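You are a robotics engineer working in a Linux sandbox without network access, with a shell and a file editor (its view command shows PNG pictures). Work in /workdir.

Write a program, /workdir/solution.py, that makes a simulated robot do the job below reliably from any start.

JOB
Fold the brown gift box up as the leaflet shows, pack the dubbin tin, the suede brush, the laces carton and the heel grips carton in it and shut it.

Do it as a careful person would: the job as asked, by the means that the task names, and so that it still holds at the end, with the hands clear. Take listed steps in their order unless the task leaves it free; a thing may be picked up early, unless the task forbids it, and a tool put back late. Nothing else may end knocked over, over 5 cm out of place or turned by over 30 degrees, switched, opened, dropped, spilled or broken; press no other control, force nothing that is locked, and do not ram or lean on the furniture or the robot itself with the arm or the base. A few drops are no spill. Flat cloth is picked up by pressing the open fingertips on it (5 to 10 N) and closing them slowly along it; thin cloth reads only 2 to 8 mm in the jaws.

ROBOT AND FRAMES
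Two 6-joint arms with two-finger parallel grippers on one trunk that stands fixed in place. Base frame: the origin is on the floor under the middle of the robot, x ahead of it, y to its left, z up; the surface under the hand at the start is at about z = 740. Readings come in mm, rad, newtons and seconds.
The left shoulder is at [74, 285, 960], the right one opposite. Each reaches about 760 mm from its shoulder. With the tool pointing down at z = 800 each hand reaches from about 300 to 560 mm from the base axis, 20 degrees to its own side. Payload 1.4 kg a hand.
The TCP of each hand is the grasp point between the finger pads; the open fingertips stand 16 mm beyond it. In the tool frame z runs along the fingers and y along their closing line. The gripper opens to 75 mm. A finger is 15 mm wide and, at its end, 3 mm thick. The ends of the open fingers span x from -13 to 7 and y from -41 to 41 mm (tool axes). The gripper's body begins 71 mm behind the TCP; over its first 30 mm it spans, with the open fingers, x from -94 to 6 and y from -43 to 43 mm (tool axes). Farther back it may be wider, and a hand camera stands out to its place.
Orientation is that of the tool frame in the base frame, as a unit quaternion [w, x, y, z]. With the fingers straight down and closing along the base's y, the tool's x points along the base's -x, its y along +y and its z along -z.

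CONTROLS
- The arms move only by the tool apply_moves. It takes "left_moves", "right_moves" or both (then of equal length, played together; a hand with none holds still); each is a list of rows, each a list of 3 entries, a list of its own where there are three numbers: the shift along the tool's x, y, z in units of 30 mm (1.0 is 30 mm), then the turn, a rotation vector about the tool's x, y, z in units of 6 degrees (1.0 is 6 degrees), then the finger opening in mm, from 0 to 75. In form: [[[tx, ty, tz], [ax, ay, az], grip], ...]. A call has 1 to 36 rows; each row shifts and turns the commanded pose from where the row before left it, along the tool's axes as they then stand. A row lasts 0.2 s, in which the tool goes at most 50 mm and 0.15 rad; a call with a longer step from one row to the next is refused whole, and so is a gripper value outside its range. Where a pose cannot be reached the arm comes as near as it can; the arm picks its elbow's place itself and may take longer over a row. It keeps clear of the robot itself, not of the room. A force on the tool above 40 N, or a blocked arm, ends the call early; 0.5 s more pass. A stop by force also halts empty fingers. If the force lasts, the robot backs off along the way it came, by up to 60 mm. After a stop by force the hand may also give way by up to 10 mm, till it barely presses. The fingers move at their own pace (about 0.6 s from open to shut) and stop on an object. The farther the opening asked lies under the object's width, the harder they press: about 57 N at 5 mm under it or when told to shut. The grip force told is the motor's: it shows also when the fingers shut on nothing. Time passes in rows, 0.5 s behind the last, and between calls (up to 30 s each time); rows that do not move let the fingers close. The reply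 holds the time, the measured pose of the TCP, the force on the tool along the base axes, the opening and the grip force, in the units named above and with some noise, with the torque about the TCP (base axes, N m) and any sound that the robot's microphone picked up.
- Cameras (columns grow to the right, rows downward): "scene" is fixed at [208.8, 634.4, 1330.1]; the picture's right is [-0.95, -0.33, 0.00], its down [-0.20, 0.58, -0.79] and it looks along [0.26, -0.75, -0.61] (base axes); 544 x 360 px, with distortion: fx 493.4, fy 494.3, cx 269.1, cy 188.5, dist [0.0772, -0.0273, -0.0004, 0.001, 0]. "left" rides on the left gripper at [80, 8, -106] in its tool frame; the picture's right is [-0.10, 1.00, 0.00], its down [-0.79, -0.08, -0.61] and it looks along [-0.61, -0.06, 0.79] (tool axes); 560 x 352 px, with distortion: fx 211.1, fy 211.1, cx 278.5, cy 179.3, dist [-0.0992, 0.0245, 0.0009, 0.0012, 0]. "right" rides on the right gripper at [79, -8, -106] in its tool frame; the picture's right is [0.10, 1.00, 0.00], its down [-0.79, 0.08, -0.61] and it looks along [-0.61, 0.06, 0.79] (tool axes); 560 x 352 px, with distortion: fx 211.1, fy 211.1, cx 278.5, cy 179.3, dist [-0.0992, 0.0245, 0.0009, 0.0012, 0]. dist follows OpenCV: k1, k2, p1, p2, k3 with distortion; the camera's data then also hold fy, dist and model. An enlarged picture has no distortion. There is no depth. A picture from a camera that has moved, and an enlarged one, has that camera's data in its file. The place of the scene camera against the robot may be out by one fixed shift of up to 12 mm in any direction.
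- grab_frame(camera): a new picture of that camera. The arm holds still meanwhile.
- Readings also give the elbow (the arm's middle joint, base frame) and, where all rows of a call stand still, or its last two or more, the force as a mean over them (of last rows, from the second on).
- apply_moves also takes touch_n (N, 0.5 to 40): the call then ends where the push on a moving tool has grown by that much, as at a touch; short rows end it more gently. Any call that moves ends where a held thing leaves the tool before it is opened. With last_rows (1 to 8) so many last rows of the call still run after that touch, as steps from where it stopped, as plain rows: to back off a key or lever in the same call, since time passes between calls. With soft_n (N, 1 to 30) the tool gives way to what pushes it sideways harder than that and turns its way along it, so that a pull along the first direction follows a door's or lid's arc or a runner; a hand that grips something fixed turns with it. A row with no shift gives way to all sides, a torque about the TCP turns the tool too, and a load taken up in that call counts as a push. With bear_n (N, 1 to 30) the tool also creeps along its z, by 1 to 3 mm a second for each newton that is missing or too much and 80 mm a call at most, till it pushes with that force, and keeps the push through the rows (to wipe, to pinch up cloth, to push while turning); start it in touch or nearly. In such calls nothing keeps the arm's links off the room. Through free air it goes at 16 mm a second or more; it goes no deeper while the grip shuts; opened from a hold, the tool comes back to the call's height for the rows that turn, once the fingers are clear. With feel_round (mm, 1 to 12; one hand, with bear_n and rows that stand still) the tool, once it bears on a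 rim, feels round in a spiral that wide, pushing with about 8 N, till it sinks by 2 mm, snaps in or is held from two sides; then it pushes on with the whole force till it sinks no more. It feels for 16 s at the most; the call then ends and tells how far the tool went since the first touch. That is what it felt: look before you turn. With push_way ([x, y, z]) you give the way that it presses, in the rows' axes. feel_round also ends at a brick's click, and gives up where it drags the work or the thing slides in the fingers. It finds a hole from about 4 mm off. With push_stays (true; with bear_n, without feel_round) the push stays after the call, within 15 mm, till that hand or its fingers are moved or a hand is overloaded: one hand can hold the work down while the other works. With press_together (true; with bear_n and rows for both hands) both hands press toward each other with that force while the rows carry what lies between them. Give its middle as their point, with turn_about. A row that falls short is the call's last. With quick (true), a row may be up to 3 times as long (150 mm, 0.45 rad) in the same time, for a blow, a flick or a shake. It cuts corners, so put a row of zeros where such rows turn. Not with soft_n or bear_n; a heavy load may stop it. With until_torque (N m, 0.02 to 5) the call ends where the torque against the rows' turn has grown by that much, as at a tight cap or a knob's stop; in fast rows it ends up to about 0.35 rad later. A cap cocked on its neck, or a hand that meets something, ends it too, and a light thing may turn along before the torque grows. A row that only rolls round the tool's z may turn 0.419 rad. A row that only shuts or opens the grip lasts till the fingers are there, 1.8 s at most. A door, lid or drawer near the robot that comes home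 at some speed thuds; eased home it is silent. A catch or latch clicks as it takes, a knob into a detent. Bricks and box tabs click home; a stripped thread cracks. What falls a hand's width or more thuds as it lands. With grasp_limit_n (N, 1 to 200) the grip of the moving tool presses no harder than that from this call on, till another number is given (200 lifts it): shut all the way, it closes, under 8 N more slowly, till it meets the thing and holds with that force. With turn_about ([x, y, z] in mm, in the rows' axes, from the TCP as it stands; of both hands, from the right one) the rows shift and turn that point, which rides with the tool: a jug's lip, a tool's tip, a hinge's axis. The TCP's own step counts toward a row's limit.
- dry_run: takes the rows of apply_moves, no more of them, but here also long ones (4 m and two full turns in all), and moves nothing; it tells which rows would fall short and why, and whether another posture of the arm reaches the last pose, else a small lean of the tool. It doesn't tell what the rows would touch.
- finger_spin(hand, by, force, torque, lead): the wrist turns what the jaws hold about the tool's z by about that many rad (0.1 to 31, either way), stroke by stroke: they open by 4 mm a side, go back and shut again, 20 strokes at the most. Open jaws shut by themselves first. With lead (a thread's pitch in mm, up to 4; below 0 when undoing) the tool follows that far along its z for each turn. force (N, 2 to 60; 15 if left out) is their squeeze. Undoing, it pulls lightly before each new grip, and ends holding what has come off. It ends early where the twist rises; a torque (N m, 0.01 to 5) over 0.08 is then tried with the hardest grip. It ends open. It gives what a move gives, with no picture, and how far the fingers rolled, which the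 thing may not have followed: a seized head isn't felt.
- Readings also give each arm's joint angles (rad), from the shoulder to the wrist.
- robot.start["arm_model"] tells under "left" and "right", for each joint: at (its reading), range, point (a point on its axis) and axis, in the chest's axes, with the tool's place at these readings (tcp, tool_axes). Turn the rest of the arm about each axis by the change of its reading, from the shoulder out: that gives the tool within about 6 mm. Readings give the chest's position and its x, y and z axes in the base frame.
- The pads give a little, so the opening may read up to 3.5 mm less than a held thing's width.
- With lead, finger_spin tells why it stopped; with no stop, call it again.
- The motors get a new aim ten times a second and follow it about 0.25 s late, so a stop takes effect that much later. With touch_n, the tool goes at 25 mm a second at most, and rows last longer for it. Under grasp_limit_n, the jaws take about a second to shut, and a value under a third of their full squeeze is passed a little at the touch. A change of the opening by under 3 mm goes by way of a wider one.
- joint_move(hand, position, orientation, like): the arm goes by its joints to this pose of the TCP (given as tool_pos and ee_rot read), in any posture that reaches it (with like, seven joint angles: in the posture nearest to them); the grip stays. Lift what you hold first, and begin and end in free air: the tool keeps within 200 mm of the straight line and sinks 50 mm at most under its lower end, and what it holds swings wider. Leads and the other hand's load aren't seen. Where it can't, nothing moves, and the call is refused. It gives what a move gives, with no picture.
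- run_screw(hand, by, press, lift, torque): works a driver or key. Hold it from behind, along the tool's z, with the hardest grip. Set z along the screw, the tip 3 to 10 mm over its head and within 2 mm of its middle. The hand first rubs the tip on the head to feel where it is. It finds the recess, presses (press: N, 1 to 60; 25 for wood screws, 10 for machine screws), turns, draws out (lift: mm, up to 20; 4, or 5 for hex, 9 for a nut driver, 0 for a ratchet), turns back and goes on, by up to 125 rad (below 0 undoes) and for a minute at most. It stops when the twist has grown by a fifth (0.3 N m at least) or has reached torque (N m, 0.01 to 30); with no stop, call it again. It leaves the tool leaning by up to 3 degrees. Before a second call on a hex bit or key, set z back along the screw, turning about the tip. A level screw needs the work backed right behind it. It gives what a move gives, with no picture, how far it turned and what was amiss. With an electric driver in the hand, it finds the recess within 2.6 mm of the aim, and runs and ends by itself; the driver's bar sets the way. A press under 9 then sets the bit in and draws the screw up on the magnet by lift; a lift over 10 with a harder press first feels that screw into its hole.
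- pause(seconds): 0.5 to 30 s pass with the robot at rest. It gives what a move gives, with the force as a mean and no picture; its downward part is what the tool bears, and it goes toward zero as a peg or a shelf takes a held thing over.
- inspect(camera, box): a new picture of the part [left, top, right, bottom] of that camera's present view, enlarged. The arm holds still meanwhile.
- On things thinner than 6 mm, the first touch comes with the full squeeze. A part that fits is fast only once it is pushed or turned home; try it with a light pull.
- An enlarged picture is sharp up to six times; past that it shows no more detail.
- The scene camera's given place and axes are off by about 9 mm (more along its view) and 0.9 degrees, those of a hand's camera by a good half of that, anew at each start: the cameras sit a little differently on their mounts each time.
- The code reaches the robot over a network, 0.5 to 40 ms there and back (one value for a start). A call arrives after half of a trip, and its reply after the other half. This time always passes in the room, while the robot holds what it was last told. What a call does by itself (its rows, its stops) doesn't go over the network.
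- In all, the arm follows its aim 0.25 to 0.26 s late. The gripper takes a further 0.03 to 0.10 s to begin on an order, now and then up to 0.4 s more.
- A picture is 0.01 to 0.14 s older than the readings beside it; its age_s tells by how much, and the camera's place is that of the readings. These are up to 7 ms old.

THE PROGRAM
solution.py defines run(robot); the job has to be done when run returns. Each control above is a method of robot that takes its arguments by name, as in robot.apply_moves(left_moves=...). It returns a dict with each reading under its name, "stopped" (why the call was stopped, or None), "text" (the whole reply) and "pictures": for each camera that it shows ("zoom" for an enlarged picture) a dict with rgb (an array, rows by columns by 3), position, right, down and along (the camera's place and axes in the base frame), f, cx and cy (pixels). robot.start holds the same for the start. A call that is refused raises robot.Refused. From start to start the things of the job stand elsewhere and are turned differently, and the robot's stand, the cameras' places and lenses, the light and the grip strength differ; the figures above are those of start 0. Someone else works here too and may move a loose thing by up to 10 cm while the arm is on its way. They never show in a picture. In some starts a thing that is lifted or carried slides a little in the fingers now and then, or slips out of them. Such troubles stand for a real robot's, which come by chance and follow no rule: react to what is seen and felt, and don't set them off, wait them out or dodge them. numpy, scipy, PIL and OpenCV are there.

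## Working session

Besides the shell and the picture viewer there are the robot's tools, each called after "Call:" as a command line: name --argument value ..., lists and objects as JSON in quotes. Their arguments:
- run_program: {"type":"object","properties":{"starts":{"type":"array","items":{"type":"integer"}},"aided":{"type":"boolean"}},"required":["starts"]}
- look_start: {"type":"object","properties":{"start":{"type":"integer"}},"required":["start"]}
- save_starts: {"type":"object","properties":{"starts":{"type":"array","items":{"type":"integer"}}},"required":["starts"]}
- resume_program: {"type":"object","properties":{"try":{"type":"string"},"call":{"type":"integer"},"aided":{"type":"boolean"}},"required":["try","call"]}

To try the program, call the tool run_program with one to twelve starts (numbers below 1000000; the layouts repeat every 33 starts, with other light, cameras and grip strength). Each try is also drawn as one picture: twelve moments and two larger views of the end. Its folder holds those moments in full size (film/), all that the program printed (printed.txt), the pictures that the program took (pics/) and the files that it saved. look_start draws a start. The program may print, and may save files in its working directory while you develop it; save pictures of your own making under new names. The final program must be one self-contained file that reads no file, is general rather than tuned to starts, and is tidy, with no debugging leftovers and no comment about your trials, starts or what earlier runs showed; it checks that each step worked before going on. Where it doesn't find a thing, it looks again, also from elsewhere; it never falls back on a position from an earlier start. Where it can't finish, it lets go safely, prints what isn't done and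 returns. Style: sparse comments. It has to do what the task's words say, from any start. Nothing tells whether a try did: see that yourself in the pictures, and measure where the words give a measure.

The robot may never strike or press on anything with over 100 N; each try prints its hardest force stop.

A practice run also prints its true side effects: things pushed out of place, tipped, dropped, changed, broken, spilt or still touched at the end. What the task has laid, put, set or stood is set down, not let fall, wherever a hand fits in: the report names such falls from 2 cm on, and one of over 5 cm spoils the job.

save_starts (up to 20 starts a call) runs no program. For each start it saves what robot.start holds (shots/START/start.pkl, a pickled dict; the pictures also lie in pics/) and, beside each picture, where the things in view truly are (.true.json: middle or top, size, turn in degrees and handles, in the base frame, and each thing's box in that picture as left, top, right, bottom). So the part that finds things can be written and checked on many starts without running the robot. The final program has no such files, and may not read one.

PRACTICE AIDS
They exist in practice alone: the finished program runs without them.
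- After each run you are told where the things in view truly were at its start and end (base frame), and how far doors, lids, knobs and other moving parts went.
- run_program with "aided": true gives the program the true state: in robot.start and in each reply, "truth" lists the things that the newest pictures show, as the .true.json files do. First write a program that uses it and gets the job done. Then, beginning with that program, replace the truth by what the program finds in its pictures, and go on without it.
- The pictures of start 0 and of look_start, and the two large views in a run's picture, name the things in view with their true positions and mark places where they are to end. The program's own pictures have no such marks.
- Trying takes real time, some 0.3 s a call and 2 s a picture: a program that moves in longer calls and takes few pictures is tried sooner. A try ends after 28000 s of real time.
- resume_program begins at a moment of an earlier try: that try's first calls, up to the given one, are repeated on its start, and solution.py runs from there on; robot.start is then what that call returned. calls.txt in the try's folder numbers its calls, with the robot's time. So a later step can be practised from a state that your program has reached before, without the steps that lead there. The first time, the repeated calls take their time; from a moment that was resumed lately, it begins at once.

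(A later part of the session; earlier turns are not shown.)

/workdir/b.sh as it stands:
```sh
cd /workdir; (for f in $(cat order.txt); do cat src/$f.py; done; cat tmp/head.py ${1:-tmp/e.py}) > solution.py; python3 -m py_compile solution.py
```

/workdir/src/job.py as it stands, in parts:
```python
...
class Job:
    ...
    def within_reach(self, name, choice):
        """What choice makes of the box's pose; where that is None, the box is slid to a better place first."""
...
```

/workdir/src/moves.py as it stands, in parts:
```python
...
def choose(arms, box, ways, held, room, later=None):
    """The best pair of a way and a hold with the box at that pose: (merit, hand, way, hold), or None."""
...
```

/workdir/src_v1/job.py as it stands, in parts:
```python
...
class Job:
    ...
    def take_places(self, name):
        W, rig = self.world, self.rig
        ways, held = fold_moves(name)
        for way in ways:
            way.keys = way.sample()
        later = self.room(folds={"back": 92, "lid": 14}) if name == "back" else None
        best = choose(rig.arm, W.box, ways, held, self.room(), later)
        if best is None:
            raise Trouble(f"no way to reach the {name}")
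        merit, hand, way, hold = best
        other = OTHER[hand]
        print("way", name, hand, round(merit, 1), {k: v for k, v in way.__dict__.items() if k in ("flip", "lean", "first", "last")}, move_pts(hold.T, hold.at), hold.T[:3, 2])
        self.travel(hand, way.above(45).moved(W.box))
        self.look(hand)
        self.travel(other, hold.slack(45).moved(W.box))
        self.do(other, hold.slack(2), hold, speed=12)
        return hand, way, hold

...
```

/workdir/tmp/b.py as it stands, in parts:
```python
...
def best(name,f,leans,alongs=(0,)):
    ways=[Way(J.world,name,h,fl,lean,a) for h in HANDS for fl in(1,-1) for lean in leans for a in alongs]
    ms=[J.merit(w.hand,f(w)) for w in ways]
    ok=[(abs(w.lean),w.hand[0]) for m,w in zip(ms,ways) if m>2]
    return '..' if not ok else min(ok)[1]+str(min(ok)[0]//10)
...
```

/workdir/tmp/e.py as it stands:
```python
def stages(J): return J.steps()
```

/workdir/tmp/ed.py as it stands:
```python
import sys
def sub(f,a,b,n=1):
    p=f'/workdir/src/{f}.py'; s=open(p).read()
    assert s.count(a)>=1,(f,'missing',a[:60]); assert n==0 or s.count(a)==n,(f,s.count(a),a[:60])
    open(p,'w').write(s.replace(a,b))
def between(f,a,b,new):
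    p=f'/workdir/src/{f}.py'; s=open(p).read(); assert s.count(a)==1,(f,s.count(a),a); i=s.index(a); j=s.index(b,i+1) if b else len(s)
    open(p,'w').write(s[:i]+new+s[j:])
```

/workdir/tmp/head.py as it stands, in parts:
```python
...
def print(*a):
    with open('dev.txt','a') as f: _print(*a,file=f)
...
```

```bash
cd /workdir && ls src; wc -l src/*; sed -n 1,460p src/job.py
```

```text
fit.py
job.py
kin.py
model.py
motion.py
moves.py
plan.py
search.py
top.txt
world.py
   299 src/fit.py
   833 src/job.py
   116 src/kin.py
   123 src/model.py
   198 src/motion.py
   405 src/moves.py
   129 src/plan.py
   163 src/search.py
     1 src/top.txt
   149 src/world.py
  2416 total


# ---------------------------------------------------------------- the job

# Places (x, y, z, turn) from which the hands' cameras see the bench.
LOOKOUTS = [{"left": (420, 215, 950, -90), "right": (420, -230, 950, -90)},
            {"left": (330, 150, 950, 0), "right": (330, -280, 950, 0)},
            {"left": (445, 170, 910, 0), "right": (470, -280, 910, 0)},
            {"left": (320, 50, 935, -20), "right": (320, -170, 950, 20)}]
BENCH = (170, -530), (730, 300)
BENCH_WIDTH = 766  # from the wall to the board with the skateboard parts


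class Moved(Trouble):
    """The box was found somewhere else."""


class Lost(Trouble):
    """The box is not to be seen from where the hand is."""


class Job:
    def __init__(self, robot):
        self.robot, self.rig = robot, Rig(robot)
        self.world = World(self.rig, (430, -90, 0))
        self.items, self.packed, self.walls, self.edges, self.used = {}, {}, [], [], []
        self.low, self.high = vec(310, -440), vec(630, 225)  # the part of the bench that is known to be free
        self.edge, self.work, self.placed, self.load = BENCH[0][0], None, False, None

    # ------------------------------------------------------------ getting about

    def blocks(self, without=None):
        (_, right), (far, left) = self.low, self.high
        around = [((0, right - 300, 0), (1500, right, 2000)), ((far, -900, 0), (1500, 900, TABLE + 40)),
                  ((far + 50, -900, 0), (1500, 900, TABLE + 200)), ((0, left, 0), (1500, 900, TABLE + 20)),
                  ((0, left + 30, 0), (1500, 900, TABLE + 68)), ((200, left + 190, 0), (1500, 900, TABLE + 200))]
        return ([(np.eye(4), np.array(corners, float)) for corners in around]
                + [(item.T, item.bounds) for item in self.items.values() if item is not without]
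                + [(self.world.box @ item.T, item.bounds) for item in self.packed.values()])

    def room(self, box=None, folds=None, without=None):
        return Room(self.world.box if box is None else box, {**self.world.angles, **(folds or {})}, self.blocks(without))

    def route(self, hand, goal, first=None, item=None, grasp=None):
        """A free way to the goal, as low as may be if an item is carried; None if there is none."""
        arm, room, first = self.rig.arm[hand], self.room(without=item), first or Step(self.rig.arm[hand].goal.T, goal.grip)
        other = hull_at(OTHER[hand], self.rig.arm[OTHER[hand]].goal)

        def clearance(step):
            P = hull(hand, joints_for(hand, step.T)[0], grasp.width if item else step.grip)
            below = room.distances(move_pts(step.T @ inv(grasp.T), item.sole())).min() - 4 if item else 99
            return min(room.clearance(P), apart(P, other) - 20, below, 400 * (arm.room(step.T) + 0.005) * (arm.room(step.T) < 0) or 99)

        need = min(14 if item else 25, clearance(first), clearance(goal)) - 1
        best = min(need, 4), None
        for vias in detours(hand, first, goal):
            corners = [first, *vias, goal]
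            path = [s for a, b in zip(corners, corners[1:]) for s in by_joints(hand, a, b, 3 if item else 5)]
            clear = 99
            for step in path[::3] + path:
                clear = min(clear, clearance(step))
                if clear <= best[0] - 0.01:
                    break
            else:
                best = clear, path
            if best[1] and best[0] >= need:
                break
        return best[1]

    def travel(self, hand, goal):
        self.rig.realign(hand)
        path = self.route(hand, goal)
        if path is None:
            aside = self.route(OTHER[hand], rest_step(OTHER[hand]))
            if aside:
                self.rig.play(**{OTHER[hand]: aside})
                path = self.route(hand, goal)
        if path is None:
            raise Trouble(f"no free way for the {hand} hand")
        self.rig.play(**{hand: path})
        self.rig.realign(hand)

    def rest(self, hand):
        if gap(self.rig.arm[hand].goal.T, rest_step(hand).T)[0] > 30:
            self.travel(hand, rest_step(hand))

    def do(self, hand, *steps, speed=8.0, turn=6.0, **options):
        """Plays steps that are given in the box frame."""
        return self.rig.play(**{hand: self.rig.line(hand, *(s.moved(self.world.box) for s in steps), speed=speed, turn=turn)}, **options)

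    def lift_off(self, hand, up):
        """Takes the load off a pressed fingertip where it has got to, so that it does not drag the card."""
        arm = self.rig.arm[hand]
        off = (move_pts(arm.true(), arm.goal.at) - move_pts(arm.goal.T, arm.goal.at)) * (1, 1, 0)
        here = arm.goal.moved(pose(p=0.6 * off))
        self.rig.go(hand, here.slack(), here.slack(up), speed=12)

    def retreat(self, *hands):
        """Opens pinching fingers a little and lifts the hands off the work."""
        rig = self.rig
        for hand in hands or HANDS:
            arm = rig.arm[hand]
            arm.resync(min(max(arm.width + 14 * (arm.width > 1), 0), 75))
            for lift in (0, TABLE + 115 - arm.true()[2, 3]):
                with suppress(Trouble):
                    path = rig.line(hand, *[Step(raised(hand, arm.true(), max(lift, 0)), arm.goal.grip)] * 3, speed=12)
                    rig.play(**{hand: path}, grasp_limit_n=200)
            rig.realign(hand)
        self.world.loosen(8, 4)

    # ------------------------------------------------------------ looking

    def lookout(self, places):
        for hand, (x, y, z, turn) in places.items():
            self.travel(hand, Step(pose(rot(EZ, turn) @ DOWN, (x, y, z)), 75))
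        return {hand: self.world.picture(hand) for hand in places}

    def find_box(self, centre, radius, turns):
        W = self.world
        for k in (None, 1, 3, 2):
            views = self.lookout(LOOKOUTS[k]) if k else {hand: W.picture(hand) for hand in HANDS}
            scene = View(self.robot.start["pictures"]["scene"])
            px = scene.pixels([(centre[0] + x, centre[1] + y, TABLE) for x, y in product((-330, 330), repeat=2)])
            box = np.r_[np.maximum(px.min(0), 0), np.minimum(px.max(0), scene.size)].astype(int).tolist()
            scene = View(self.robot.inspect(camera="scene", box=box)["pictures"]["zoom"])
            places = []
            for view, camera in [(scene, scene.T), *((v, W.camera(h)) for h, v in views.items())]:
                for _, *place in search_box(view, camera, W.angles, centre, radius, turns)[:3]:
                    if all(math.dist(place[:2], p[:2]) > 20 or abs(wrap(place[2] - p[2])) > 8 for p in places):
                        places.append(place)
            if W.search(views, places, 22):
                return
        raise Trouble("the box is not to be seen")

    def look(self, hand, *folds):
        """Brings the belief up to date from this hand's picture, and measures these folds afresh."""
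        W = self.world
        view, before = W.picture(hand), W.box
        found = W.take(hand, view)
        if not found:
            places = search_box(view, W.camera(hand), W.angles, W.place, 125, W.place[2] + np.arange(-36, 37, 3))
            if not W.search({hand: view}, [W.place] + [p[1:] for p in places[:3]], 12):
                raise Lost("the box does not look as it should")
        for name in folds:
            W.measure(hand, view, name)
        if not found and max(np.divide(gap(before, W.box), (15, 5))) > 1:
            raise Moved("the box has moved")

    def is_free(self, name, place):
        """Whether nothing else is known to lie there."""
        return all(math.dist(place[:2], item.T[:2, 3]) > 42 for n, item in self.items.items() if n != name)

    def find_items(self, names, low, high):
        """Looks over that part of the bench, from one place after another, till all are found."""
        W, seen = self.world, {name: [] for name in names}
        for places in LOOKOUTS:
            for hand, view in self.lookout(places).items():
                W.take(hand, view)
                self.edges += search_edge(view, W.camera(hand)) * (self.work is None)
                if hand == "right" and len(self.walls) < 2:
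                    self.walls += search_wall(view, W.camera(hand))
                    print("   wall", self.walls)  #dev
                for name in seen:
                    seen[name].append(search_item(view, W.camera(hand), Item(name), low, high))
            for name, views in list(seen.items()):
                def support(place):
                    return sum(max((v - 0.12 for v, p in found if math.dist(p[:2], place[:2]) < 25 and v > 0.12), default=0) for found in views)
                best = max(((support(p), v, *p) for found in views for v, p in found if self.is_free(name, p)), default=(0,))
                print("   seen", name, np.round(best, 2).tolist())  #dev
                if best[0] > 0.16:
                    self.items.setdefault(name, Item(name)).T = lying(best[2:])
                    del seen[name]
            if not seen and len(self.walls) > 1:
                return
        if seen:
            raise Trouble(f"the {next(iter(seen))} is not to be seen")

    def find(self, name, hand):
        """Looks for the item from close above where it was, else from afar; tells whether it was seen from close."""
        W, item = self.world, self.items[name]
        view, centre = W.picture(hand), item.T[:2, 3]

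        def expected(place):
            turn = wrap(2 * (place[2] - heading(item.T[:3, 0]))) / 2 * (not item.round)
            return 1 + 0.8 * math.exp(-(math.dist(place[:2], centre) / 25) ** 2 - (turn / 15) ** 2)

        for reach in (40, 130):
            found = [(value * expected(place), *place, rise) for rise in (-8, 0, 8)
                     for value, place in search_item(view, pose(p=rise * EZ) @ W.camera(hand), item, centre - reach, centre + reach)
                     if self.is_free(name, place)]
            value, *place, rise = max(found, default=(0, 0, 0, 0, 0))
            print("   find", name, round(value, 2), np.array(place), rise, place[:2] - centre)  #dev
            if value > 0.2:
                item.T = lying(place)
                return True
        self.find_items([name], np.maximum(centre - 200, BENCH[0]), np.minimum(centre + 200, BENCH[1]))
        return False

    def survey(self):
        W = self.world
        self.find_box(vec(430, -90), 260, np.arange(-180, 180, 4))
        self.find_items(ITEMS, *BENCH)
        if self.walls:
            self.low[1], self.high[1] = max(self.walls) + 10, min(self.walls) + BENCH_WIDTH
        card = move_pts(W.box, np.c_[MARKS[:, :2], 0 * MARKS[:, 0]])
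        things = np.concatenate([move_pts(item.T, item.sole()) for item in self.items.values()])
        self.low = np.minimum(self.low, things.min(0)[:2] - (0, 32))
        self.high = np.max([self.high, things.max(0)[:2] + (15, 26), card.max(0)[:2] + 5], 0)
        self.edge = min(max(self.edges, default=self.low[0]), 305)
        print("edge", self.edges)  #dev
        self.work = vec(np.clip(max(self.high[0] - 260, self.edge + 140), 405, 440), np.clip(self.low[1] + 452, -60, 10), -98)

    # ------------------------------------------------------------ moving the box

    def shift_box(self, place):
        """Takes the box by an upright side and slides it to that place, with new holds as needed."""
        W, rig = self.world, self.rig
        self.clear_way(place)
        for _ in range(8):
            path = box_path(W.place, place)
            if np.linalg.norm(W.place[:2] - place[:2]) < 12 and abs(wrap(W.place[2] - place[2])) < 4:
                return
            boxes = [lying(p) for p in path]
            rooms = [self.room(b) for b in boxes]
            best = 0, None
            for s, hand in product((1, -1), HANDS):
                for way in self.varied(across(Handle, (0, -30, 30), s)) if W.angles["side", s] > 60 else ():
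                    merits = [Trial(rig.arm[hand], [way.at(z, 40).moved(W.box) for z in (20, 70)], rooms[0], way.touching).merit]
                    while merits[-1] > 0 and len(merits) <= len(boxes):
                        k = len(merits) - 1
                        merits.append(Trial(rig.arm[hand], [way.at(z, 40).moved(boxes[k]) for z in (20, 70)], rooms[k], way.touching).merit)
                    good = [m for m in merits if m > 0]
                    if len(good) > 2 and 6 * len(good) + min(good) - way.cost > best[0]:
                        best = 6 * len(good) + min(good) - way.cost, (hand, way, path[len(good) - 2])
            if best[1] is None:
                break
            hand, way, end = best[1]
            self.used.append(way.key)
            print("shift", hand, way.frame[:3, 3], way.flip, way.lean, end)  #dev
            self.rest(OTHER[hand])
            self.travel(hand, way.at(70, 40).moved(W.box))
            self.look(hand)
            self.do(hand, way.at(20, 40), speed=15)
            rig.settle(hand, 3)
            rig.grip(hand, 0, 25)
            rig.play(**{hand: [way.at(20, 0).moved(lying(p)) for p in box_path(W.place, end, 3)]})
            rig.settle(hand, 3)
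            W.moved_to(inv(way.at(20, 0).T), rig.arm[hand].true())
            rig.grip(hand, 40, 200)
            self.do(hand, way.at(70, 40), speed=15)
            self.look(hand)
        raise Trouble("the box does not get to its place")

    def set_aside(self, item, suits):
        """Puts the item down at a free place near by that suits."""
        others, spots = Room(self.world.box, self.world.angles, self.blocks(item)), []
        for p in product(np.arange(self.low[0] + 45, 600, 20), np.arange(self.low[1], self.high[1], 10), (0,) if item.round else (0, 90)):
            T, cost = lying(p), math.dist(p[:2], item.T[:2, 3]) / 25 + abs(p[0] - 420) / 25
            if cost < 20 and others.distances(move_pts(T, item.sole() + CARD * EZ)).min() > 17:
                spots.append((cost, T))
        spots = list(islice(((cost, T) for cost, T in sorted(spots, key=lambda s: s[0]) if suits(T)), 36))[::3]
        hand, _, T = self.pick(item.name, lambda: spots, 16)
        if not self.put(T, 18):
            raise Trouble(f"the {item.name} does not get down")
        self.find(item.name, hand)

    def clear_way(self, place):
        """Sets aside the items that lie where the card has to pass."""
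        W = self.world
        for _ in range(6):
            rooms = [Room(lying(p), W.angles, []) for p in box_path(W.place, place, 6)]

            def spare(item, T):
                sole = move_pts(T, item.sole() + CARD * EZ)
                return min(min(room.distances(sole).min() for room in rooms) - 18, rooms[-1].distances(sole).min() - 36)

            item = min(self.items.values(), key=lambda item: spare(item, item.T), default=None)
            if item is None or spare(item, item.T) > -6:
                return
            self.set_aside(item, lambda T: spare(item, T) > 0)
        raise Trouble("the items stay in the way of the box")

    # ------------------------------------------------------------ folding

    def varied(self, ways):
        """A way that has been tried before counts for less."""
        for way in ways:
            way.cost += 3.5 * self.used.count(way.key)
        return ways

    def within_reach(self, name, choice):
        """What choice makes of the box's pose; where that is None, the box is slid to a better place first."""
        best = choice(self.world.box)
        for shift in ((0, 0), (20, 0), (0, -22), (0, 22), (20, -22), (20, 22), (-15, 0)) if best is None and self.placed else ():
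            place = self.work + (*shift, 0)
            if math.dist(place[:2], self.world.place[:2]) > 12 and choice(lying(place)):
                self.work = place
                self.place_box()
                best = choice(self.world.box)
                break
        if best is None:
            raise Trouble(f"no way to reach the {name}")
        return best

    def one_way(self, name, ways):
        def choice(box):
            """A fingertip that bears on the card beyond the bench's edge would tip it off."""
            safe = [way for way in ways if not self.placed or move_pts(box @ way.frame, -20 * EY)[0] > self.edge + 18]
            return choose_one(self.rig.arm, box, safe, self.room(box))

        self.varied(ways)
        best = self.within_reach(name, choice)
        self.used.append(best[2].key)
        print("way", name, round(best[0], 1), best[1], best[2].flip, best[2].lean, best[2].frame[:3, 3])  #dev
        self.rest(OTHER[best[1]])
        return best[1:]

    def take_places(self, name):
        W = self.world
        ways, held = fold_moves(name, W.angles)
        self.varied(ways)
        _, hand, way, hold = self.within_reach(name, lambda box: choose(
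            self.rig.arm, box, ways, held, self.room(box), self.room(box, {"back": 92, "lid": 14}) if name == "back" else None))
        self.used.append(way.key)
        print("way", name, hand, round(best[0], 1), {k: v for k, v in way.__dict__.items() if k in ("flip", "lean", "first", "last")}, move_pts(hold.T, hold.at), hold.T[:3, 2])  #dev
        self.travel(hand, way.above(45).moved(W.box))
        self.look(hand)
        self.travel(OTHER[hand], hold.slack(45).moved(W.box))
        self.do(OTHER[hand], hold.slack(2), hold, speed=12)
        return hand, way, hold

    def let_go(self, hand, hold):
        self.do(OTHER[hand], hold.slack(), hold.slack(60), speed=15)
        self.world.loosen(3, 1.5)

    def lever(self, hand, way, rest, slant, goal):
        """One hold on a panel that stands at rest degrees. Tells where it may stand now, and how the fingertips slid."""
        rig, arm, flat = self.rig, self.rig.arm[hand], rest < 8
        first, press, up = slant * np.clip((16 - rest) / 10, 0, 1), 11 if flat else 24, way.edge(rest)[1] / 2
        self.do(hand, way.stand(first, 75, up=17 + up), speed=12)
        if flat:
            self.look(hand)
        self.do(hand, way.stand(first, 75, up=8 + up), speed=5)
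        rig.settle(hand, 1.0)
        self.do(hand, way.stand(first, 75), way.stand(first, 75, press=press), speed=4)
        before, meets = arm.true()[:3, 3], way.opening(first, rest)
        self.do(hand, *[way.stand(first, 75 if flat else meets, meets - (26 if flat else 31), press)] * 5, grasp_limit_n=10)
        span, outward = arm.width, (arm.true()[:3, 3] - before) @ (self.world.box @ way.frame)[:3, 1]
        print("   rest", round(rest), "foot", round(way.foot), "slant", round(slant, 1), "span", round(span - meets, 1), "outward", round(outward, 1), rig.last[hand + "_grip_force"])  #dev
        if span < meets - (way.foot - 5 if flat else 28):
            self.do(hand, *[way.stand(first, 75, press=press / 2)] * 3, grasp_limit_n=200)
            return rest if rest > 30 else 4, outward
        way.foot += min(span + 2.5 - meets, 0) if flat else 0
        self.world.expect(way.name, rest, 12)
        after = self.crease(hand, way, span, first) if way.name == "rim" else self.carry(hand, way, span, first, rest, goal)
        tilts = np.linspace(way.tilt if after > 4 else 4, 4, 6)
        self.do(hand, *[way.stand(t, w, press=22) for t, w in zip(tilts, np.linspace(min(arm.width + 8, 75), 75, 6))], grasp_limit_n=200)
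        return after, outward

    def crease(self, hand, way, span, first):
        """Tilts with the edge of the inner wall. The jaws close little by little, lest the standing fingertip slide onto the rim."""
        tilts = [*np.arange(first + 2, way.tilt, 3.5), *[way.tilt] * 5]
        steps = [way.stand(t, span - 3 - 0.2 * t, span - 7.5 - 3.3 * np.clip(k // 2 - 1, 0, 3), 26) for k, t in enumerate(tilts)]
        self.do(hand, way.stand(first, span, span - 3.5, 24), *steps[:4], grasp_limit_n=20)
        print("   bite", self.rig.arm[hand].width, self.rig.last[hand + "_grip_force"])  #dev
        if self.rig.last[hand + "_grip_force"] < 1.5:
            return 4
        self.do(hand, *steps[4:], grasp_limit_n=20)
        self.mark(hand, "tipped")  #dev
        self.rig.wait(6)
        return 11 if self.rig.last[hand + "_grip_force"] > 1.5 else 5.5

    def carry(self, hand, way, span, first, rest, goal):
        """Tilts with the panel's edge on the pad; tells where the panel may stand afterwards."""
        rig, arm, low = self.rig, self.rig.arm[hand], rest < 16
        shut, most = way.opening(way.tilt, goal if way.foot > 35 else min(goal, 105)), way.carried(rest, first, way.tilt)
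        tilts, least = [*np.arange(first + 2, way.tilt, 3.5), *[way.tilt] * 5], shut
        shut -= 0.9 * (way.foot - 24) * (way.foot <= 35 and goal > 110)  # the standing fingertip may slide toward the crease
        steps = [way.stand(t, max(way.opening(t, min(way.carried(rest, first, t), goal)) - 3, least), shut, 26) for t in tilts]
        if low:
            self.do(hand, way.stand(first, span, span - 6, 24), *steps[:4], grasp_limit_n=20)
            if arm.width < shut + 3:
                return 4
        self.do(hand, *steps[4 * low:], grasp_limit_n=14 if low else way.squeeze)
        print("   most", most, "w", round(arm.width, 1), "shut", round(shut, 1))  #dev
        self.mark(hand, "tipped")  #dev
        if way.foot > 35 and arm.width < way.opening(way.tilt, min(goal, 108)) + 2:
            self.do(hand, *[way.stand(way.tilt, shut, press=26)] * 4, grasp_limit_n=15)
            goal > 110 and self.mark(hand, "curled")  #dev
            rig.wait(28 if goal > 110 else 4)
            return 0.59 * (goal - 10)
        if low and arm.width < shut + 2:
            return 14
        rig.wait(4)
        return 0.57 * (min(most, goal) - 9)

    def strokes(self, name, least, goal):
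        """Levers a panel up in one way, hold by hold; tells whether it stays at the least angle before progress ends."""
        W, slant, stalled = self.world, -2.0, 0
        hand, way = self.one_way(name, lever_moves(name))
        way.hardest = max(28 - sum(key[0] == name for key in self.used), 24)
        self.travel(hand, way.set_for(W.angles[name]).stand(slant, 75, up=55).moved(W.box))
        self.look(hand, name)
        while (rest := W.angles[name]) < least and stalled < 3:
            after, outward = self.lever(hand, way.set_for(rest), rest, slant, goal)
            self.lift_off(hand, 55)
            self.rig.realign(hand)
            W.loosen(3, 1.5)
            W.expect(name, after, min(1 + after / 5, 10))
            self.look(hand, name)
            slant = np.clip(slant + np.clip(0.3 * (outward - 0.5), -1.7, 1.7) * (rest < 8), -6, 2)
            stalled += 1 if W.angles[name] < rest + 5 else 0.3
        return rest >= least

    def fold_up(self, name, least, goal):
        if not any(self.strokes(name, least, goal) for _ in range(3)):
            raise Trouble(f"the {name} does not come up")

    def fold_ear(self, name):
        """A back ear that sticks out jams the back wall."""
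        W = self.world
        least = 62 if name[0] == "front ear" else min(82.5 - sum(key[0] == name for key in self.used), 80.5)
        if W.angles[name] > least:
            return
        hand, way, hold = self.take_places(name)
        self.do(hand, way.above(25), speed=15)
        self.look(hand, name)
        if abs(W.angles[name] - way.rest) > 20:
            raise Trouble(f"the {name} stands elsewhere")
        self.do(hand, way.above(0), speed=8)
        self.rig.settle(hand, 2)
        self.do(hand, *[way.closing(k / 5) for k in range(1, 6)], grasp_limit_n=200)
        self.do(hand, *way.sweep(), way.sweep()[-1], turn=8, grasp_limit_n=25)
        self.mark(hand, "end")  #dev
        self.rig.wait(10)
        self.do(hand, *[way.at(deg, 0) for deg in np.linspace(way.last, 82, 7)], *[way.at(80, 28)] * 3, way.at(80, 28, 45), turn=8)
        self.let_go(hand, hold)
        W.expect(name, 0.59 * way.last, 5)
        self.look(hand, name)
        if W.angles[name] < least:
            raise Trouble(f"the {name} has sprung back")

    def press_rim(self, hand, way):
        """Bends the rim over the ears; tells whether they have given way. Where they jam, they do less so the next time."""
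        arm = self.rig.arm[hand]
        self.do(hand, way.again()[0], speed=12)
        self.rig.settle(hand, 1.5)
        self.do(hand, *way.again()[1:-2], speed=5)
        self.mark(hand, "upright")  #dev
        self.do(hand, *way.again()[-2:], speed=3, turn=4)
        for grip in (29, 33, 38):
            self.do(hand, *[way.press(grip)] * 8, speed=3)
            self.mark(hand, "pressed")  #dev
            if arm.true()[2, 3] < arm.goal.T[2, 3] - 17:
                return True
        return False

    def roll_front(self, hand, way):
        """Draws the inner wall down against the ears and eases the squeeze while its tabs sink into the slots."""
        arm, self.rig.clicks, self.world.outcomes = self.rig.arm[hand], 0, CREASED
```

```bash
cd /workdir && cat tmp/f1.py; cat tmp/p1.py | head -300
```

```text
from fake import *
import io,contextlib,traceback
from multiprocessing import Pool
def one(s):
    J=fake_job(s); W=J.world; out=io.StringIO(); t=time.time(); stage='survey'; mer=[]
    with contextlib.redirect_stdout(out):
      try:
        J.survey()
        for sd in(1,-1):
            stage='side'; h,w=J.one_way(('side',sd),lever_moves(('side',sd))); J.travel(h,w.set_for(0).stand(-2,75,up=55).moved(W.box)); W.expect(('side',sd),86)
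        stage='shift'; J.shift_box(J.work)
        if 'short' not in sys.argv:
          for n in(('front ear',1),('front ear',-1),('back ear',-1),('back ear',1)): stage=n; J.fold_ear(n)
          stage='pry'; h,w=J.one_way('rim',lever_moves('rim')); J.travel(h,w.set_for(0).stand(-2,75,up=55).moved(W.box)); W.expect('rim',14); stage='front'; J.fold_front(); W.believe(*W.supposing(CREASED[1])); J.fold_front(); W.believe(*W.supposing(CREASED[2])); J.seat(0); W.outcomes=[]
          for n,a in((('wing',1),88),(('wing',-1),88),('flap',54)):
            stage=n; h,w=J.one_way(n,lever_moves(n)); J.travel(h,w.set_for(0).stand(-2,75,up=55).moved(W.box)); W.expect(n,a)
          stage='back'; J.fold_back()
        else:
          for k,v in FOLDED.items(): W.expect(k,v)
        for n in ITEMS: stage=n; J.pack(n)
        stage='shut'; J.shut(); stage='ok'
      except Trouble as e: stage=f'{stage}: {e}'
    txt=out.getvalue(); open(f'tmp/fake/{s}.txt','w').write(txt)
    return f"{s} {stage} t={time.time()-t:.0f} sides {[l.split()[3] for l in txt.split(chr(10)) if l.startswith('way (') and 'side' in l]} picks {txt.count('carry')} shifts {txt.count('shift')} work {J.work} bounds {J.low} {J.high}"
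if __name__=='__main__':
    os.makedirs('tmp/fake',exist_ok=True)
    for l in Pool(2).imap(one,[int(a) for a in sys.argv[1:] if a.isdigit()] or range(33)): print(l,flush=True)
from ed import *
sub('moves','''        return self.lead((52, 60 + z)) if self.raised else''','''        return self.lead((64, 60 + z)) if self.raised else''')
sub('moves','''((-10, 72), (10, 76), (36, 72), (62, 70), (72, 80))]''','''((-10, 72), (10, 76), (36, 73), (60, 73), (70, 90), (102, 90))]''')
between('moves','    def again(self):','    def off(self):','''    def again(self):
        """The wall goes up by whichever fingertip meets it; then the leading one bends the rim, which presses the ears down."""
        rising = [self.lead(place, force, -47, 40) for place, force in (
            ((66, 54), (0, 0)), ((38, 54), (0, 0)), ((22, 54), (-1.5, 0)), ((7, 55), (-3, 0)), ((-8, 57), (-5, -0.5)),
            ((-18, 59), (-8, -2)), ((-25, 59), (-10, -4)))]
        return [*rising, self.lead((-25.5, 51), (-7, -11), -34, 33), self.lead((-25, 44), (-2, -18))]

''')
sub('moves','''*self.again()[1::2], self.press(29)''','''*self.again()[::3], self.press(29)''')
sub('moves','''(140, 120) if rest < 60''','''(140, 130, 120) if rest < 60''')
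sub('moves','''0.15 * (140 - last)''','''0.25 * (140 - last)''')
sub('moves','''self.pad(self.start - (9, 0), (-8, 0))''','''self.pad(self.start - (9, 0), (-8, -1.5 * (self.start[1] < 0)))''')
sub('job','''W.expect(name, 82, 9)''','''W.expect(name, 0.59 * way.last, 5)''')
sub('job','''            self.world.outcomes = UNCREASED + CREASED[:2]
            return self.do(hand, way.above(25))
''','''            self.world.outcomes = UNCREASED + CREASED[:2]
            return self.do(hand, way.above(25))
        if move_pts(inv(self.world.box) @ arm.true(), arm.goal.at)[0] < -53:  # down the wrong side of the inner wall
            self.world.outcomes = UNCREASED + CREASED[:2]
            return self.lift_off(hand, 55)
''')
sub('job','light = arm.width - 0.6','light = arm.width - 1.5')
sub('job','''        self.do(hand, *way.again()[1:], speed=5)
''','''        self.do(hand, *way.again()[1:-2], speed=5)
        self.mark(hand, "upright")  #dev
        self.do(hand, *way.again()[-2:], speed=3, turn=4)
''')
sub('job','''            self.do(hand, *way.back(), speed=12)
        self.roll_front(hand, way)
''','''            self.do(hand, *way.back(), speed=12)
            W.take(hand, W.picture(hand))
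        if W.outcomes or W.angles["front"] > 20:
            self.roll_front(hand, way)
''')
sub('job','''                self.fold_up("rim", min(8 + 6 * k, 15), 105)''','''                W.expect("rim", min(W.angles["rim"], 5) if W.angles["rim"] < 16 else W.angles["rim"], 1.5)
                self.fold_up("rim", 8, 105)''')
sub('job','''for k, along in enumerate((0, 0, 0, 50, -50, 0)):''','''for along in (0, 0, 0, 50, -50, 0):''')
sub('job','''        way.foot += min(span + 2.5 - meets, 0) if flat else 0
        self.world.expect(way.name, rest, 12)
''','''        way.foot += min(span + 2.5 - meets, 0) if flat else 0
        self.world.expect(way.name, rest, 12)
        after = self.crease(hand, way, span, first) if way.name == "rim" else self.carry(hand, way, span, first, rest, goal)
        tilts = np.linspace(way.tilt if after > 4 else 4, 4, 6)
        self.do(hand, *[way.stand(t, w, press=22) for t, w in zip(tilts, np.linspace(min(arm.width + 8, 75), 75, 6))], grasp_limit_n=200)
        return after, outward

    def crease(self, hand, way, span, first):
        """Tilts with the edge of the inner wall. The jaws close little by little, lest the standing fingertip slide onto the rim."""
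        tilts = [*np.arange(first + 2, way.tilt, 3.5), *[way.tilt] * 5]
        steps = [way.stand(t, span - 3 - 0.2 * t, span - 7.5 - 3.3 * np.clip(k // 2 - 1, 0, 3), 26) for k, t in enumerate(tilts)]
        self.do(hand, way.stand(first, span, span - 3.5, 24), *steps[:4], grasp_limit_n=20)
        print("   bite", self.rig.arm[hand].width, self.rig.last[hand + "_grip_force"])  #dev
        if self.rig.last[hand + "_grip_force"] < 1.5:
            return 4
        self.do(hand, *steps[4:], grasp_limit_n=20)
        self.mark(hand, "tipped")  #dev
        self.rig.wait(6)
        return 11 if self.rig.last[hand + "_grip_force"] > 1.5 else 5.5

    def carry(self, hand, way, span, first, rest, goal):
        """Tilts with the panel's edge on the pad; tells where the panel may stand afterwards."""
        rig, arm, low = self.rig, self.rig.arm[hand], rest < 16
''')
between('job','''            if arm.width < shut + 3:''','''    def strokes(self''','''            if arm.width < shut + 3:
                return 4
        self.do(hand, *steps[4 * low:], grasp_limit_n=14 if low else way.squeeze)
        print("   most", most, "w", round(arm.width, 1), "shut", round(shut, 1))  #dev
        self.mark(hand, "tipped")  #dev
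        if way.foot > 35 and arm.width < way.opening(way.tilt, min(goal, 108)) + 2:
            self.do(hand, *[way.stand(way.tilt, shut, press=26)] * 4, grasp_limit_n=15)
            goal > 110 and self.mark(hand, "curled")  #dev
            rig.wait(28 if goal > 110 else 4)
            return 0.59 * (goal - 10)
        if low and arm.width < shut + 2:
            return 14
        rig.wait(4)
        return 0.57 * (min(most, goal) - 9)

''')
sub('job','''        rig, arm, flat, low = self.rig, self.rig.arm[hand], rest < 8, rest < 16
''','''        rig, arm, flat = self.rig, self.rig.arm[hand], rest < 8
''')
sub('moves','''        self.steepest, self.stays = (12, 0.6) if name == "rim" else (90, 1)  # the rim shares its bend with the inner wall
''','''        self.steepest = 12 if name == "rim" else 90
''')
# bench edge
sub('search','''def print_match(''','''def search_edge(view, camera):
    """The x at which the bench begins, in a list if it is plain to see."""
    plane = Plane(view, camera, TABLE, (200, np.clip(camera[1, 3], -250, 50)), 125, 2.5)
    wood = np.ma.array(plane.tones[..., :3] @ (-0.25, 1, 1), mask=~plane.seen)
    steps = np.ma.median(wood[4:] - wood[:-4], 1).filled(0) * (plane.seen.sum(1)[2:-2] > 25)
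    return [plane.origin[0] + plane.cell * (2 + steps.argmax())] if steps.max() > 0.12 else []


def print_match(''')
sub('job','''self.items, self.packed, self.walls, self.used = {}, {}, [], []''','''self.items, self.packed, self.walls, self.edges, self.used = {}, {}, [], [], []''')
sub('job','''                if hand == "right" and len(self.walls) < 2:''','''                self.edges += search_edge(view, W.camera(hand)) * (self.work is None)
                if hand == "right" and len(self.walls) < 2:''')
sub('job','''        self.work = vec(np.clip(self.high[0] - 260, 400, 435), np.clip(self.low[1] + 452, -60, 10), -98)''','''        self.edge = min(max(self.edges, default=self.low[0]), 305)
        print("edge", self.edges)  #dev
        self.work = vec(np.clip(max(self.high[0] - 260, self.edge + 140), 405, 440), np.clip(self.low[1] + 452, -60, 10), -98)''')
sub('job','''self.work, self.placed, self.load = None, False, None''','''self.edge, self.work, self.placed, self.load = BENCH[0][0], None, False, None''')
between('job','''    def one_way(self, name, ways):''','''        self.used.append(best[2].key)''','''    def within_reach(self, name, choice):
        """What choice makes of the box's pose; where that is None, the box is slid to a better place first."""
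        best = choice(self.world.box)
        for shift in ((0, 0), (20, 0), (0, -22), (0, 22), (20, -22), (20, 22), (-15, 0)) if best is None and self.placed else ():
            place = self.work + (*shift, 0)
            if math.dist(place[:2], self.world.place[:2]) > 12 and choice(lying(place)):
                self.work = place
                self.place_box()
                best = choice(self.world.box)
                break
        if best is None:
            raise Trouble(f"no way to reach the {name}")
        return best

    def one_way(self, name, ways):
        def choice(box):
            """A fingertip that bears on the card beyond the bench's edge would tip it off."""
            safe = [way for way in ways if not self.placed or move_pts(box @ way.frame, -20 * EY)[0] > self.edge + 18]
            return choose_one(self.rig.arm, box, safe, self.room(box))

        self.varied(ways)
        best = self.within_reach(name, choice)
''')
between('job','''        later = self.room(folds=''','''        self.used.append(way.key)
        print("way", name, hand''','''        ways, held = fold_moves(name, W.angles)
        self.varied(ways)
        _, hand, way, hold = self.within_reach(name, lambda box: choose(
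            self.rig.arm, box, ways, held, self.room(box), self.room(box, {"back": 92, "lid": 14}) if name == "back" else None))
''')
```

```bash
cd /workdir && cat > tmp/p2.py <<'E'
from ed import *
sub('job','''        _, hand, way, hold = self.within_reach(name, lambda box: choose(''','''        merit, hand, way, hold = self.within_reach(name, lambda box: choose(''')
sub('job','''print("way", name, hand, round(best[0], 1), {k''','''print("way", name, hand, round(merit, 1), {k''')
E
cd tmp && ../py p2.py; cd ..; sh b.sh; cat tmp/fake/19.txt | head -20; sed -n 460,840p src/job.py
```

```text
edge []
way ('side', 1) 9.3 right -1 0 [-35.  101.5   1.5]
        arm, self.rig.clicks, self.world.outcomes = self.rig.arm[hand], 0, CREASED
        for _ in range(4):
            if self.press_rim(hand, way):
                break
            self.rig.wait(12)
            self.do(hand, *way.off(), speed=8)
        else:
            self.world.outcomes = UNCREASED + CREASED[:2]
            return self.do(hand, way.above(25))
        if move_pts(inv(self.world.box) @ arm.true(), arm.goal.at)[0] < -53:  # down the wrong side of the inner wall
            self.world.outcomes = UNCREASED + CREASED[:2]
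            return self.lift_off(hand, 55)
        self.do(hand, *way.tuck(), way.tuck()[-1], speed=4)
        self.mark(hand, "tuck")  #dev
        self.rig.wait(20)
        self.do(hand, way.step((-12, 8), 0, 27, 0, (-3, 0)), *[way.astride(10, 0)] * 8, grasp_limit_n=25)
        self.do(hand, *[way.astride(10, 0)] * 5, grasp_limit_n=200)
        self.mark(hand, "squeezed")  #dev
        if not 5 < arm.width < 13:
            self.world.outcomes = UNCREASED + CREASED[:2]
        else:
            light = arm.width - 1.5
            self.do(hand, *[way.astride(10, light)] * 3, *[way.astride(3, light, 22)] * 4, way.astride(3, light, 8), speed=3, grasp_limit_n=12)
            self.mark(hand, "dragged")  #dev
        ajar, wide = arm.width + 3.5, max(30, arm.width + 15)
        self.do(hand, *[way.astride(4, ajar)] * 4, *[way.astride(14, wide)] * 3, way.astride(90, wide), grasp_limit_n=200)

    def fold_front(self):
        W = self.world
        hand, way, hold = self.take_places("front")
        self.do(hand, way.above(15), speed=15)
        self.look(hand)
        W.outcomes = UNCREASED
        if not way.raised:
            self.do(hand, way.above(6), speed=5)
            self.rig.settle(hand)
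            self.do(hand, *way.sweep(), speed=6)
            self.mark(hand, "swept")  #dev
            self.rig.wait(5)
            self.do(hand, *way.back(), speed=12)
            W.take(hand, W.picture(hand))
        if W.outcomes or W.angles["front"] > 20:
            self.roll_front(hand, way)
        self.let_go(hand, hold)
        self.look(hand)

    def seat(self, along):
        """Presses the rim down, so that the tabs click home."""
        W = self.world
        hand, way = self.one_way("rim", across(Seat, (along,)))
        self.travel(hand, way.at(90).moved(W.box))
        self.look(hand)
        self.do(hand, way.at(56), way.at(52), speed=12)
        self.rig.settle(hand)
        W.outcomes = CREASED
        self.do(hand, *[way.at(45, 10)] * 3, *[way.at(45, 24)] * 10, speed=3)
        self.mark(hand, "seated")  #dev
        self.lift_off(hand, 45)
        W.loosen(2, 1)
        self.look(hand)

    def fold_front_wall(self):
        W = self.world
        for along in (0, 0, 0, 50, -50, 0):
            if W.outcomes:
                self.look("left")
            if W.angles["front"] < 20:
                W.expect("rim", min(W.angles["rim"], 5) if W.angles["rim"] < 16 else W.angles["rim"], 1.5)
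                self.fold_up("rim", 8, 105)
            if W.angles["front"] < 80:
                self.fold_front()
            if W.angles["front"] >= 80:
                self.seat(along)
            if W.angles["front"] >= 80 and self.rig.clicks >= 2:
                return W.believe(*W.supposing({name: (90, 2) for name in FRONT}))
        raise Trouble("the tabs of the inner wall have not clicked")

    def fold_back(self):
        W = self.world
        hand, way, hold = self.take_places("back")
        for _ in range(4):
            way = Back(W.angles, way.flip, way.lean, way.along)
            self.do(hand, way.above(12), speed=10)
            self.rig.settle(hand, 1.5)
            W.outcomes = lid_at((0, 0), (16, 0), (4, 14), (10, 20), *[(46, 2), (38, 16)] * (not way.flat))
            self.do(hand, *way.sweep(), speed=7)
            self.mark(hand, "swept")  #dev
            self.rig.wait(4 if way.flat else 15)
            self.do(hand, *way.back(), speed=15)
            W.loosen(2, 1)
            self.look(hand)
            if W.angles["back"] > 30:
                return self.let_go(hand, hold)
        raise Trouble("the back wall does not come up")

    # ------------------------------------------------------------ packing

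    def has_hold(self, hand, item):
        return min(abs(self.rig.arm[hand].width + 1.5 - item.size[1:])) < 4

    def pick(self, name, spots, spare):
        """Lifts the item in a way that suits one of the spots, and takes it over there."""
        rig, looked, unseen = self.rig, False, 0
        for _ in range(9):
            item = self.items[name]
            best = choose_grasp(rig.arm, item, spots(), self.room(without=item), spare)
            if best is None:
                raise Trouble(f"no way to take the {name}")
            _, hand, grasp, A, B = best
            print("pick", name, round(best[0], 1), hand, grasp.lean, grasp.slant, A[:2, 3], round(heading(A[:3, 0])), B[:2, 3], round(heading(B[:3, 0])))  #dev
            arm, above = rig.arm[hand], grasp.taking(66, 45).moved(A)
            self.rest(OTHER[hand])
            if not looked or max(np.divide(gap(arm.goal.T, above.T), (22, 20))) > 1:
                self.travel(hand, above)
                if not (looked and unseen):
                    looked, unseen = True, not self.find(name, hand)
                    continue
            lifted = grasp.taking(66, -75).moved(A)
            route = self.route(hand, grasp.at(66, -75).moved(B), lifted, item, grasp)
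            if route is None:
                raise Trouble(f"no free way for the {name}")
            print("   carry", len(route), round(max(s.T[2, 3] for s in route) - TABLE))  #dev
            rig.go(hand, grasp.taking(30, 22 + 12 * unseen).moved(A), speed=12)
            rig.settle(hand, 1.5)
            rig.go(hand, grasp.taking(0, 22 + 12 * unseen).moved(A), speed=8)
            rig.settle(hand, 2, 2)
            rig.go(hand, grasp.taking(-3, 22, 3).moved(A))
            rig.grip(hand, 0, 40)
            self.mark(hand, "gripped")  #dev
            if self.has_hold(hand, item):
                grasp.T[0, 3] += np.clip((inv(A) @ arm.true())[0, 3] - grasp.T[0, 3], -8, 8)
                self.load, rig.lost_at = (hand, grasp, item), None
                rig.go(hand, lifted, speed=12)
                rig.play(**{hand: route})
                if self.has_hold(hand, item):
                    return hand, grasp, B
                self.note_drop()
            rig.grip(hand, min(grasp.width + 20, 75), 200)
            self.retreat(hand)
            self.find(name, hand)
            looked = False
        raise Trouble(f"the {name} cannot be picked up")

    def note_drop(self):
        (hand, grasp, item), self.load = self.load, None
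        fall = (self.rig.lost_at or {hand: self.rig.arm[hand].true()})[hand] @ inv(grasp.T)
        item.T = lying((*fall[:2, 3], heading(fall[:3, 0])))
        print("   DROPPED", fall[:3, 3])  #dev

    def put(self, T, spare):
        """Sets the held item down and lets go; if it does not get down, lifts it again and tells so."""
        hand, grasp, item = self.load
        rig, arm = self.rig, self.rig.arm[hand]
        for up in (45, 9):
            rig.go(hand, grasp.at(up, -75).moved(T), speed=8)
            rig.settle(hand, 1.3, 2)
        rig.go(hand, grasp.at(-3, -75).moved(T), grasp.at(-3, -75, 3).moved(T), speed=4)
        self.mark(hand, "down")  #dev
        down = arm.true()[2, 3] - arm.goal.T[2, 3] < 12
        if down:
            self.load, item.T = None, T
        rig.play(**{hand: [grasp.at(0, spare if down else -75).moved(T)] * 3}, grasp_limit_n=40)
        rig.go(hand, grasp.at(66, spare if down else -75).moved(T), speed=10)
        return down

    def put_back(self):
        """Takes the held item back to where it lay."""
        hand, grasp, item = self.load
        if not self.has_hold(hand, item):
            return self.note_drop()
        arm, above = self.rig.arm[hand], grasp.at(66, -75).moved(min(item.alike(item.T), key=lambda T: gap(T @ grasp.T, self.rig.arm[hand].true())[1]))
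        arm.resync(0)
        self.rig.go(hand, Step(raised(hand, arm.true(), max(above.T[2, 3] - arm.true()[2, 3], 0)), 0), speed=12)
        route = self.route(hand, above, None, item, grasp)
        if route is None:
            raise Trouble(f"no free way for the {item.name}")
        self.rig.play(**{hand: route})
        if not self.put(above.T @ inv(grasp.at(66, -75).T), 18):
            raise Trouble(f"the {item.name} does not get down")

    def lies_inside(self, item):
        return (abs(move_pts(inv(self.world.box) @ item.T, item.sole())[:, :2]) < (72, 104)).all()

    def stow(self, name):
        W, spot, item = self.world, lying(ITEMS[name][1], CARD), self.items[name]
        if choose_grasp(self.rig.arm, item, [(0, W.box @ spot)], self.room(without=item), 6) is None:
            card = Room(W.box, W.angles, [])
            self.set_aside(item, lambda T: card.distances(move_pts(T, item.sole())).min() > 45)
        hand, grasp, B = self.pick(name, lambda: [(0, W.box @ spot)], 6)
        spot, corners = inv(W.box) @ B, move_pts(inv(grasp.T), list(product(*(item.bounds + [[-4], [4]]).T)))
        for _ in range(3):
            if not W.take(hand, W.picture(hand, corners)):
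                self.look(OTHER[hand])
            if self.put(W.box @ spot, 7):
                self.inside(hand, item)  #dev
                return
        raise Trouble(f"the {name} does not go in")

    def pack(self, name):
        if not self.lies_inside(self.items[name]):
            self.stow(name)
        item = self.packed[name] = self.items.pop(name)
        item.T = inv(self.world.box) @ item.T

    # ------------------------------------------------------------ shutting

    def both(self, **paths):
        """Moves the two hands together through as many steps each, given in the box frame."""
        self.rig.play(**{hand: [a.toward(b, t).moved(self.world.box) for a, b in zip(steps, steps[1:]) for t in (1 / 3, 2 / 3, 1)]
                         for hand, steps in paths.items()})

    def opened(self):
        return 180 - self.world.angles["back"] - self.world.angles["lid"]

    def lower_lid(self, push, tuck):
        """The left hand stops the box while the right one pushes the lid over, and then goes above the flap."""
        W, rig = self.world, self.rig
        self.rest("right")
        self.travel("left", tuck.foot(70).moved(W.box))
        self.look("left")
        self.do("left", tuck.foot(8), speed=10)
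        rig.settle("left", 1.5)
        self.do("left", tuck.foot(-2), tuck.foot(0, 16), speed=4)
        steps, down = push.sweep(W.angles["back"], W.angles["lid"]), 5.3 if W.angles["lid"] < 30 else 3
        self.travel("right", steps[0].moved(W.box))
        W.take("right", W.picture("right"))
        self.do("right", steps[1])
        rig.settle("right", 2)
        W.outcomes = SPRUNG + lid_at((48, 5, W.angles["flap"]))
        self.do("right", *steps[2:], *[push.claw(32, down, 1.5)] * 2, speed=6)
        self.mark("right", "claw")  #dev
        self.do("left", tuck.foot(0), tuck.foot(12), speed=6)
        self.do("left", tuck.step((-175, 70), 25, 0, 0), tuck.flap(42, 54, 0, 45), speed=12)
        W.loosen(4, 1.5)
        for _ in range(3):
            W.outcomes = [{"back": (90, 2), "lid": (lid, 4)} for lid in (50, 59, 68)]
            self.look("left", "flap")
            if 21 < self.opened() < 42:
                return down
            down += 2 * np.sign(self.opened() - 32)
            self.do("right", *[push.claw(32, down, 1.5)] * 8)
        raise Trouble("the lid does not come over")

    def tuck_flap(self, push, tuck, down):
        """The left hand bends the flap in and brings the lid down with it; the right one backs the box, then takes over."""
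        tuck.rest = self.world.angles["flap"]
        land, bend = tuck.land(self.opened()), tuck.bend()
        self.world.outcomes = SPRUNG
        self.do("left", land[0], speed=10)
        self.rig.settle("left", 1)
        self.do("left", land[1], speed=4)
        self.both(left=land[1:], right=[push.claw(32, share * down, 1.5) for share in (1, 0.6, 0)])
        self.mark("left", "landed")  #dev
        bend, backing = land[-1:] + bend, [push.claw(32, 0, 1.5)] + [push.claw(32, 0, s.force[0] + 1, 87) for s in bend]
        self.both(left=bend[:4] + bend[3:4], right=backing[:4] + backing[3:4])
        self.mark("left", "bent")  #dev
        self.both(left=bend[3:], right=backing[3:])
        self.mark("left", "lowered")  #dev
        self.both(left=bend[-1:] * 2 + tuck.leave(),
                  right=[backing[-1], push.claw(11, 6, -backing[-1].force[0], 87), push.claw(11, 8, 1, 87), push.press(12), push.press(15)])
        self.mark("left", "off")  #dev
        self.rig.wait(20)
        self.lift_off("right", 60)

    def is_shut(self):
        """Looks at the lid from several places, with both hands off it: its print lines up only at its true height."""
        W, views = self.world, []
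        if not W.outcomes:
            return self.opened() < 7
        W.loosen(6, 2)
        for name, angle in (("back", 80), ("lid", 60)):
            W.expect(name, angle, 10)
        self.rest("right")
        for v, z in ((25, 85), (-65, 85), (-35, 165)):
            self.travel("left", Step(W.box @ pose(rot(EZ, 90) @ DOWN, (-130, v, z)), 0))
            view = W.picture("left"), inv(W.box) @ W.camera("left")
            for other in views:
                low, level, high = (print_match((other, view), z) for z in (20, 44, 68))
                print("   print", round(low, 2), round(level, 2), round(high, 2), tsum(W.reply))  #dev
                if level > max(0.35, low, high):
                    W.believe(*W.supposing(SHUT))
                    W.outcomes = []
                    return True
            views.append(view)
        return False

    def shut(self):
        W = self.world
        if self.is_shut():
            return
        room = self.room(folds={"back": 90, "lid": 90, "flap": 90})
        push, tuck = (choose_one({hand: self.rig.arm[hand]}, W.box, across(kind, (0,)), room)
                      for hand, kind in (("right", Shut), ("left", Tuck)))
        if push is None or tuck is None:
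            raise Trouble("no way to reach the lid")
        print("shut", [(round(w[0], 1), w[2].flip, w[2].lean) for w in (push, tuck)])  #dev
        self.tuck_flap(push[2], tuck[2], self.lower_lid(push[2], tuck[2]))
        if not self.is_shut():
            raise Trouble("the lid has sprung open")

    # ------------------------------------------------------------ the whole job

    def fold_side(self, s):
        name = "side", s
        if choose_one(self.rig.arm, self.world.box, lever_moves(name), self.room()) is None and self.world.angles["side", -s] > 60:
            self.shift_box(self.work)
        self.fold_up(name, 80, 156)

    def fold_sides(self):
        merit = {s: (choose_one(self.rig.arm, self.world.box, lever_moves(("side", s)), self.room()) or [-99])[0] for s in (1, -1)}
        for s in sorted(merit, key=lambda s: -merit[s] - 200 * (self.world.angles["side", s] > 8)):
            if self.world.angles["side", s] < 80:
                self.fold_side(s)

    def place_box(self):
        self.placed = False
        self.shift_box(self.work)
        self.placed = True

    def steps(self):
        sides = {1: "left", -1: "right"}
        return [("find the things", self.survey),
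                ("fold the sides up", self.fold_sides),
                ("turn the box", self.place_box),
                *((f"fold the {sides[s]} {ear} in", lambda name=(ear, s): self.fold_ear(name))
                  for ear, s in (("front ear", 1), ("front ear", -1), ("back ear", -1), ("back ear", 1))),
                ("roll the front wall over", self.fold_front_wall),
                *((f"fold the {sides[s]} wing up", lambda s=s: self.fold_up(("wing", s), 85, 160)) for s in sides),
                ("fold the flap up", lambda: self.fold_up("flap", 48, 105)),
                ("fold the back wall up", self.fold_back),
                *((f"pack the {name}", lambda name=name: self.pack(name)) for name in ITEMS),
                ("shut the lid", self.shut)]

    def recover(self, trouble):
        W = self.world
        if self.load:
            self.put_back()
        self.retreat()
        if isinstance(trouble, Lost):
            self.find_box(W.place[:2], 160, W.place[2] + np.arange(-60, 61, 4))
        if self.placed and max(np.divide(gap(W.box, lying(self.work)), (30, 10))) > 1:
            self.place_box()

    def attempt(self, step):
        trouble = None
        for _ in range(5):
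            try:
                if trouble:
                    self.recover(trouble)
                step()
                return True
            except (Trouble, self.robot.Refused) as error:
                trouble = error
                print("TROUBLE", self.robot.n, repr(trouble)[:110], [f.name + str(f.lineno) for f in traceback.extract_tb(trouble.__traceback__)][1:4])  #dev
                self.mark("left", "trouble", "scene")  #dev
        return False

    def finish(self):
        """Sets down what is held and takes the hands clear."""
        with suppress(Trouble, self.robot.Refused):
            if self.load:
                self.put_back()
            self.retreat()
            for hand in HANDS:
                self.rest(hand)


def run(robot):
    job = Job(robot)
    steps = job.steps()
    while steps and job.attempt(steps[0][1]):
        steps.pop(0)
    job.finish()
    print("Not done: " + "; ".join(name for name, _ in steps) if steps else "The box is folded, packed and shut.")
python3.13: can't open file '/workdir/p2.py': [Errno 2] No such file or directory
```

```bash
cd /workdir && timeout 550 ./py tmp/f1.py 28 32 1 0 2>&1 | tail -10
```

```text
The above exception was the direct cause of the following exception:

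Traceback (most recent call last):
  File "/workdir/tmp/f1.py", line 27, in <module>
    for l in Pool(2).imap(one,[int(a) for a in sys.argv[1:] if a.isdigit()] or range(33)): print(l,flush=True)
             ~~~~~~~~~~~~^^^^^^^^^^^^^^^^^^^^^^^^^^^^^^^^^^^^^^^^^^^^^^^^^^^^^^^^^^^^^^^^
NameError: name 'best' is not defined
```

```bash
cd /workdir && ./py tmp/p2.py; sh b.sh; timeout 550 ./py tmp/f1.py 28 32 1 0 2>&1 | tail -10
```

```text
28 ok t=9 sides ['10.0', '10.0'] picks 6 shifts 1 work [405.  10. -98.] bounds [ 233.1 -438. ] [630. 318.]
32 shut: the left hand cannot reach t=9 sides ['10.0', '10.0'] picks 5 shifts 2 work [440. -60. -98.] bounds [ 298.9 -538. ] [731.2 218. ]
1 ok t=12 sides ['10.0', '10.0'] picks 5 shifts 2 work [440. -36. -98.] bounds [ 310. -488.] [694.2 268. ]
0 ok t=12 sides ['10.0', '10.0'] picks 5 shifts 1 work [405.  10. -98.] bounds [ 179.2 -438. ] [649.6 318. ]
```

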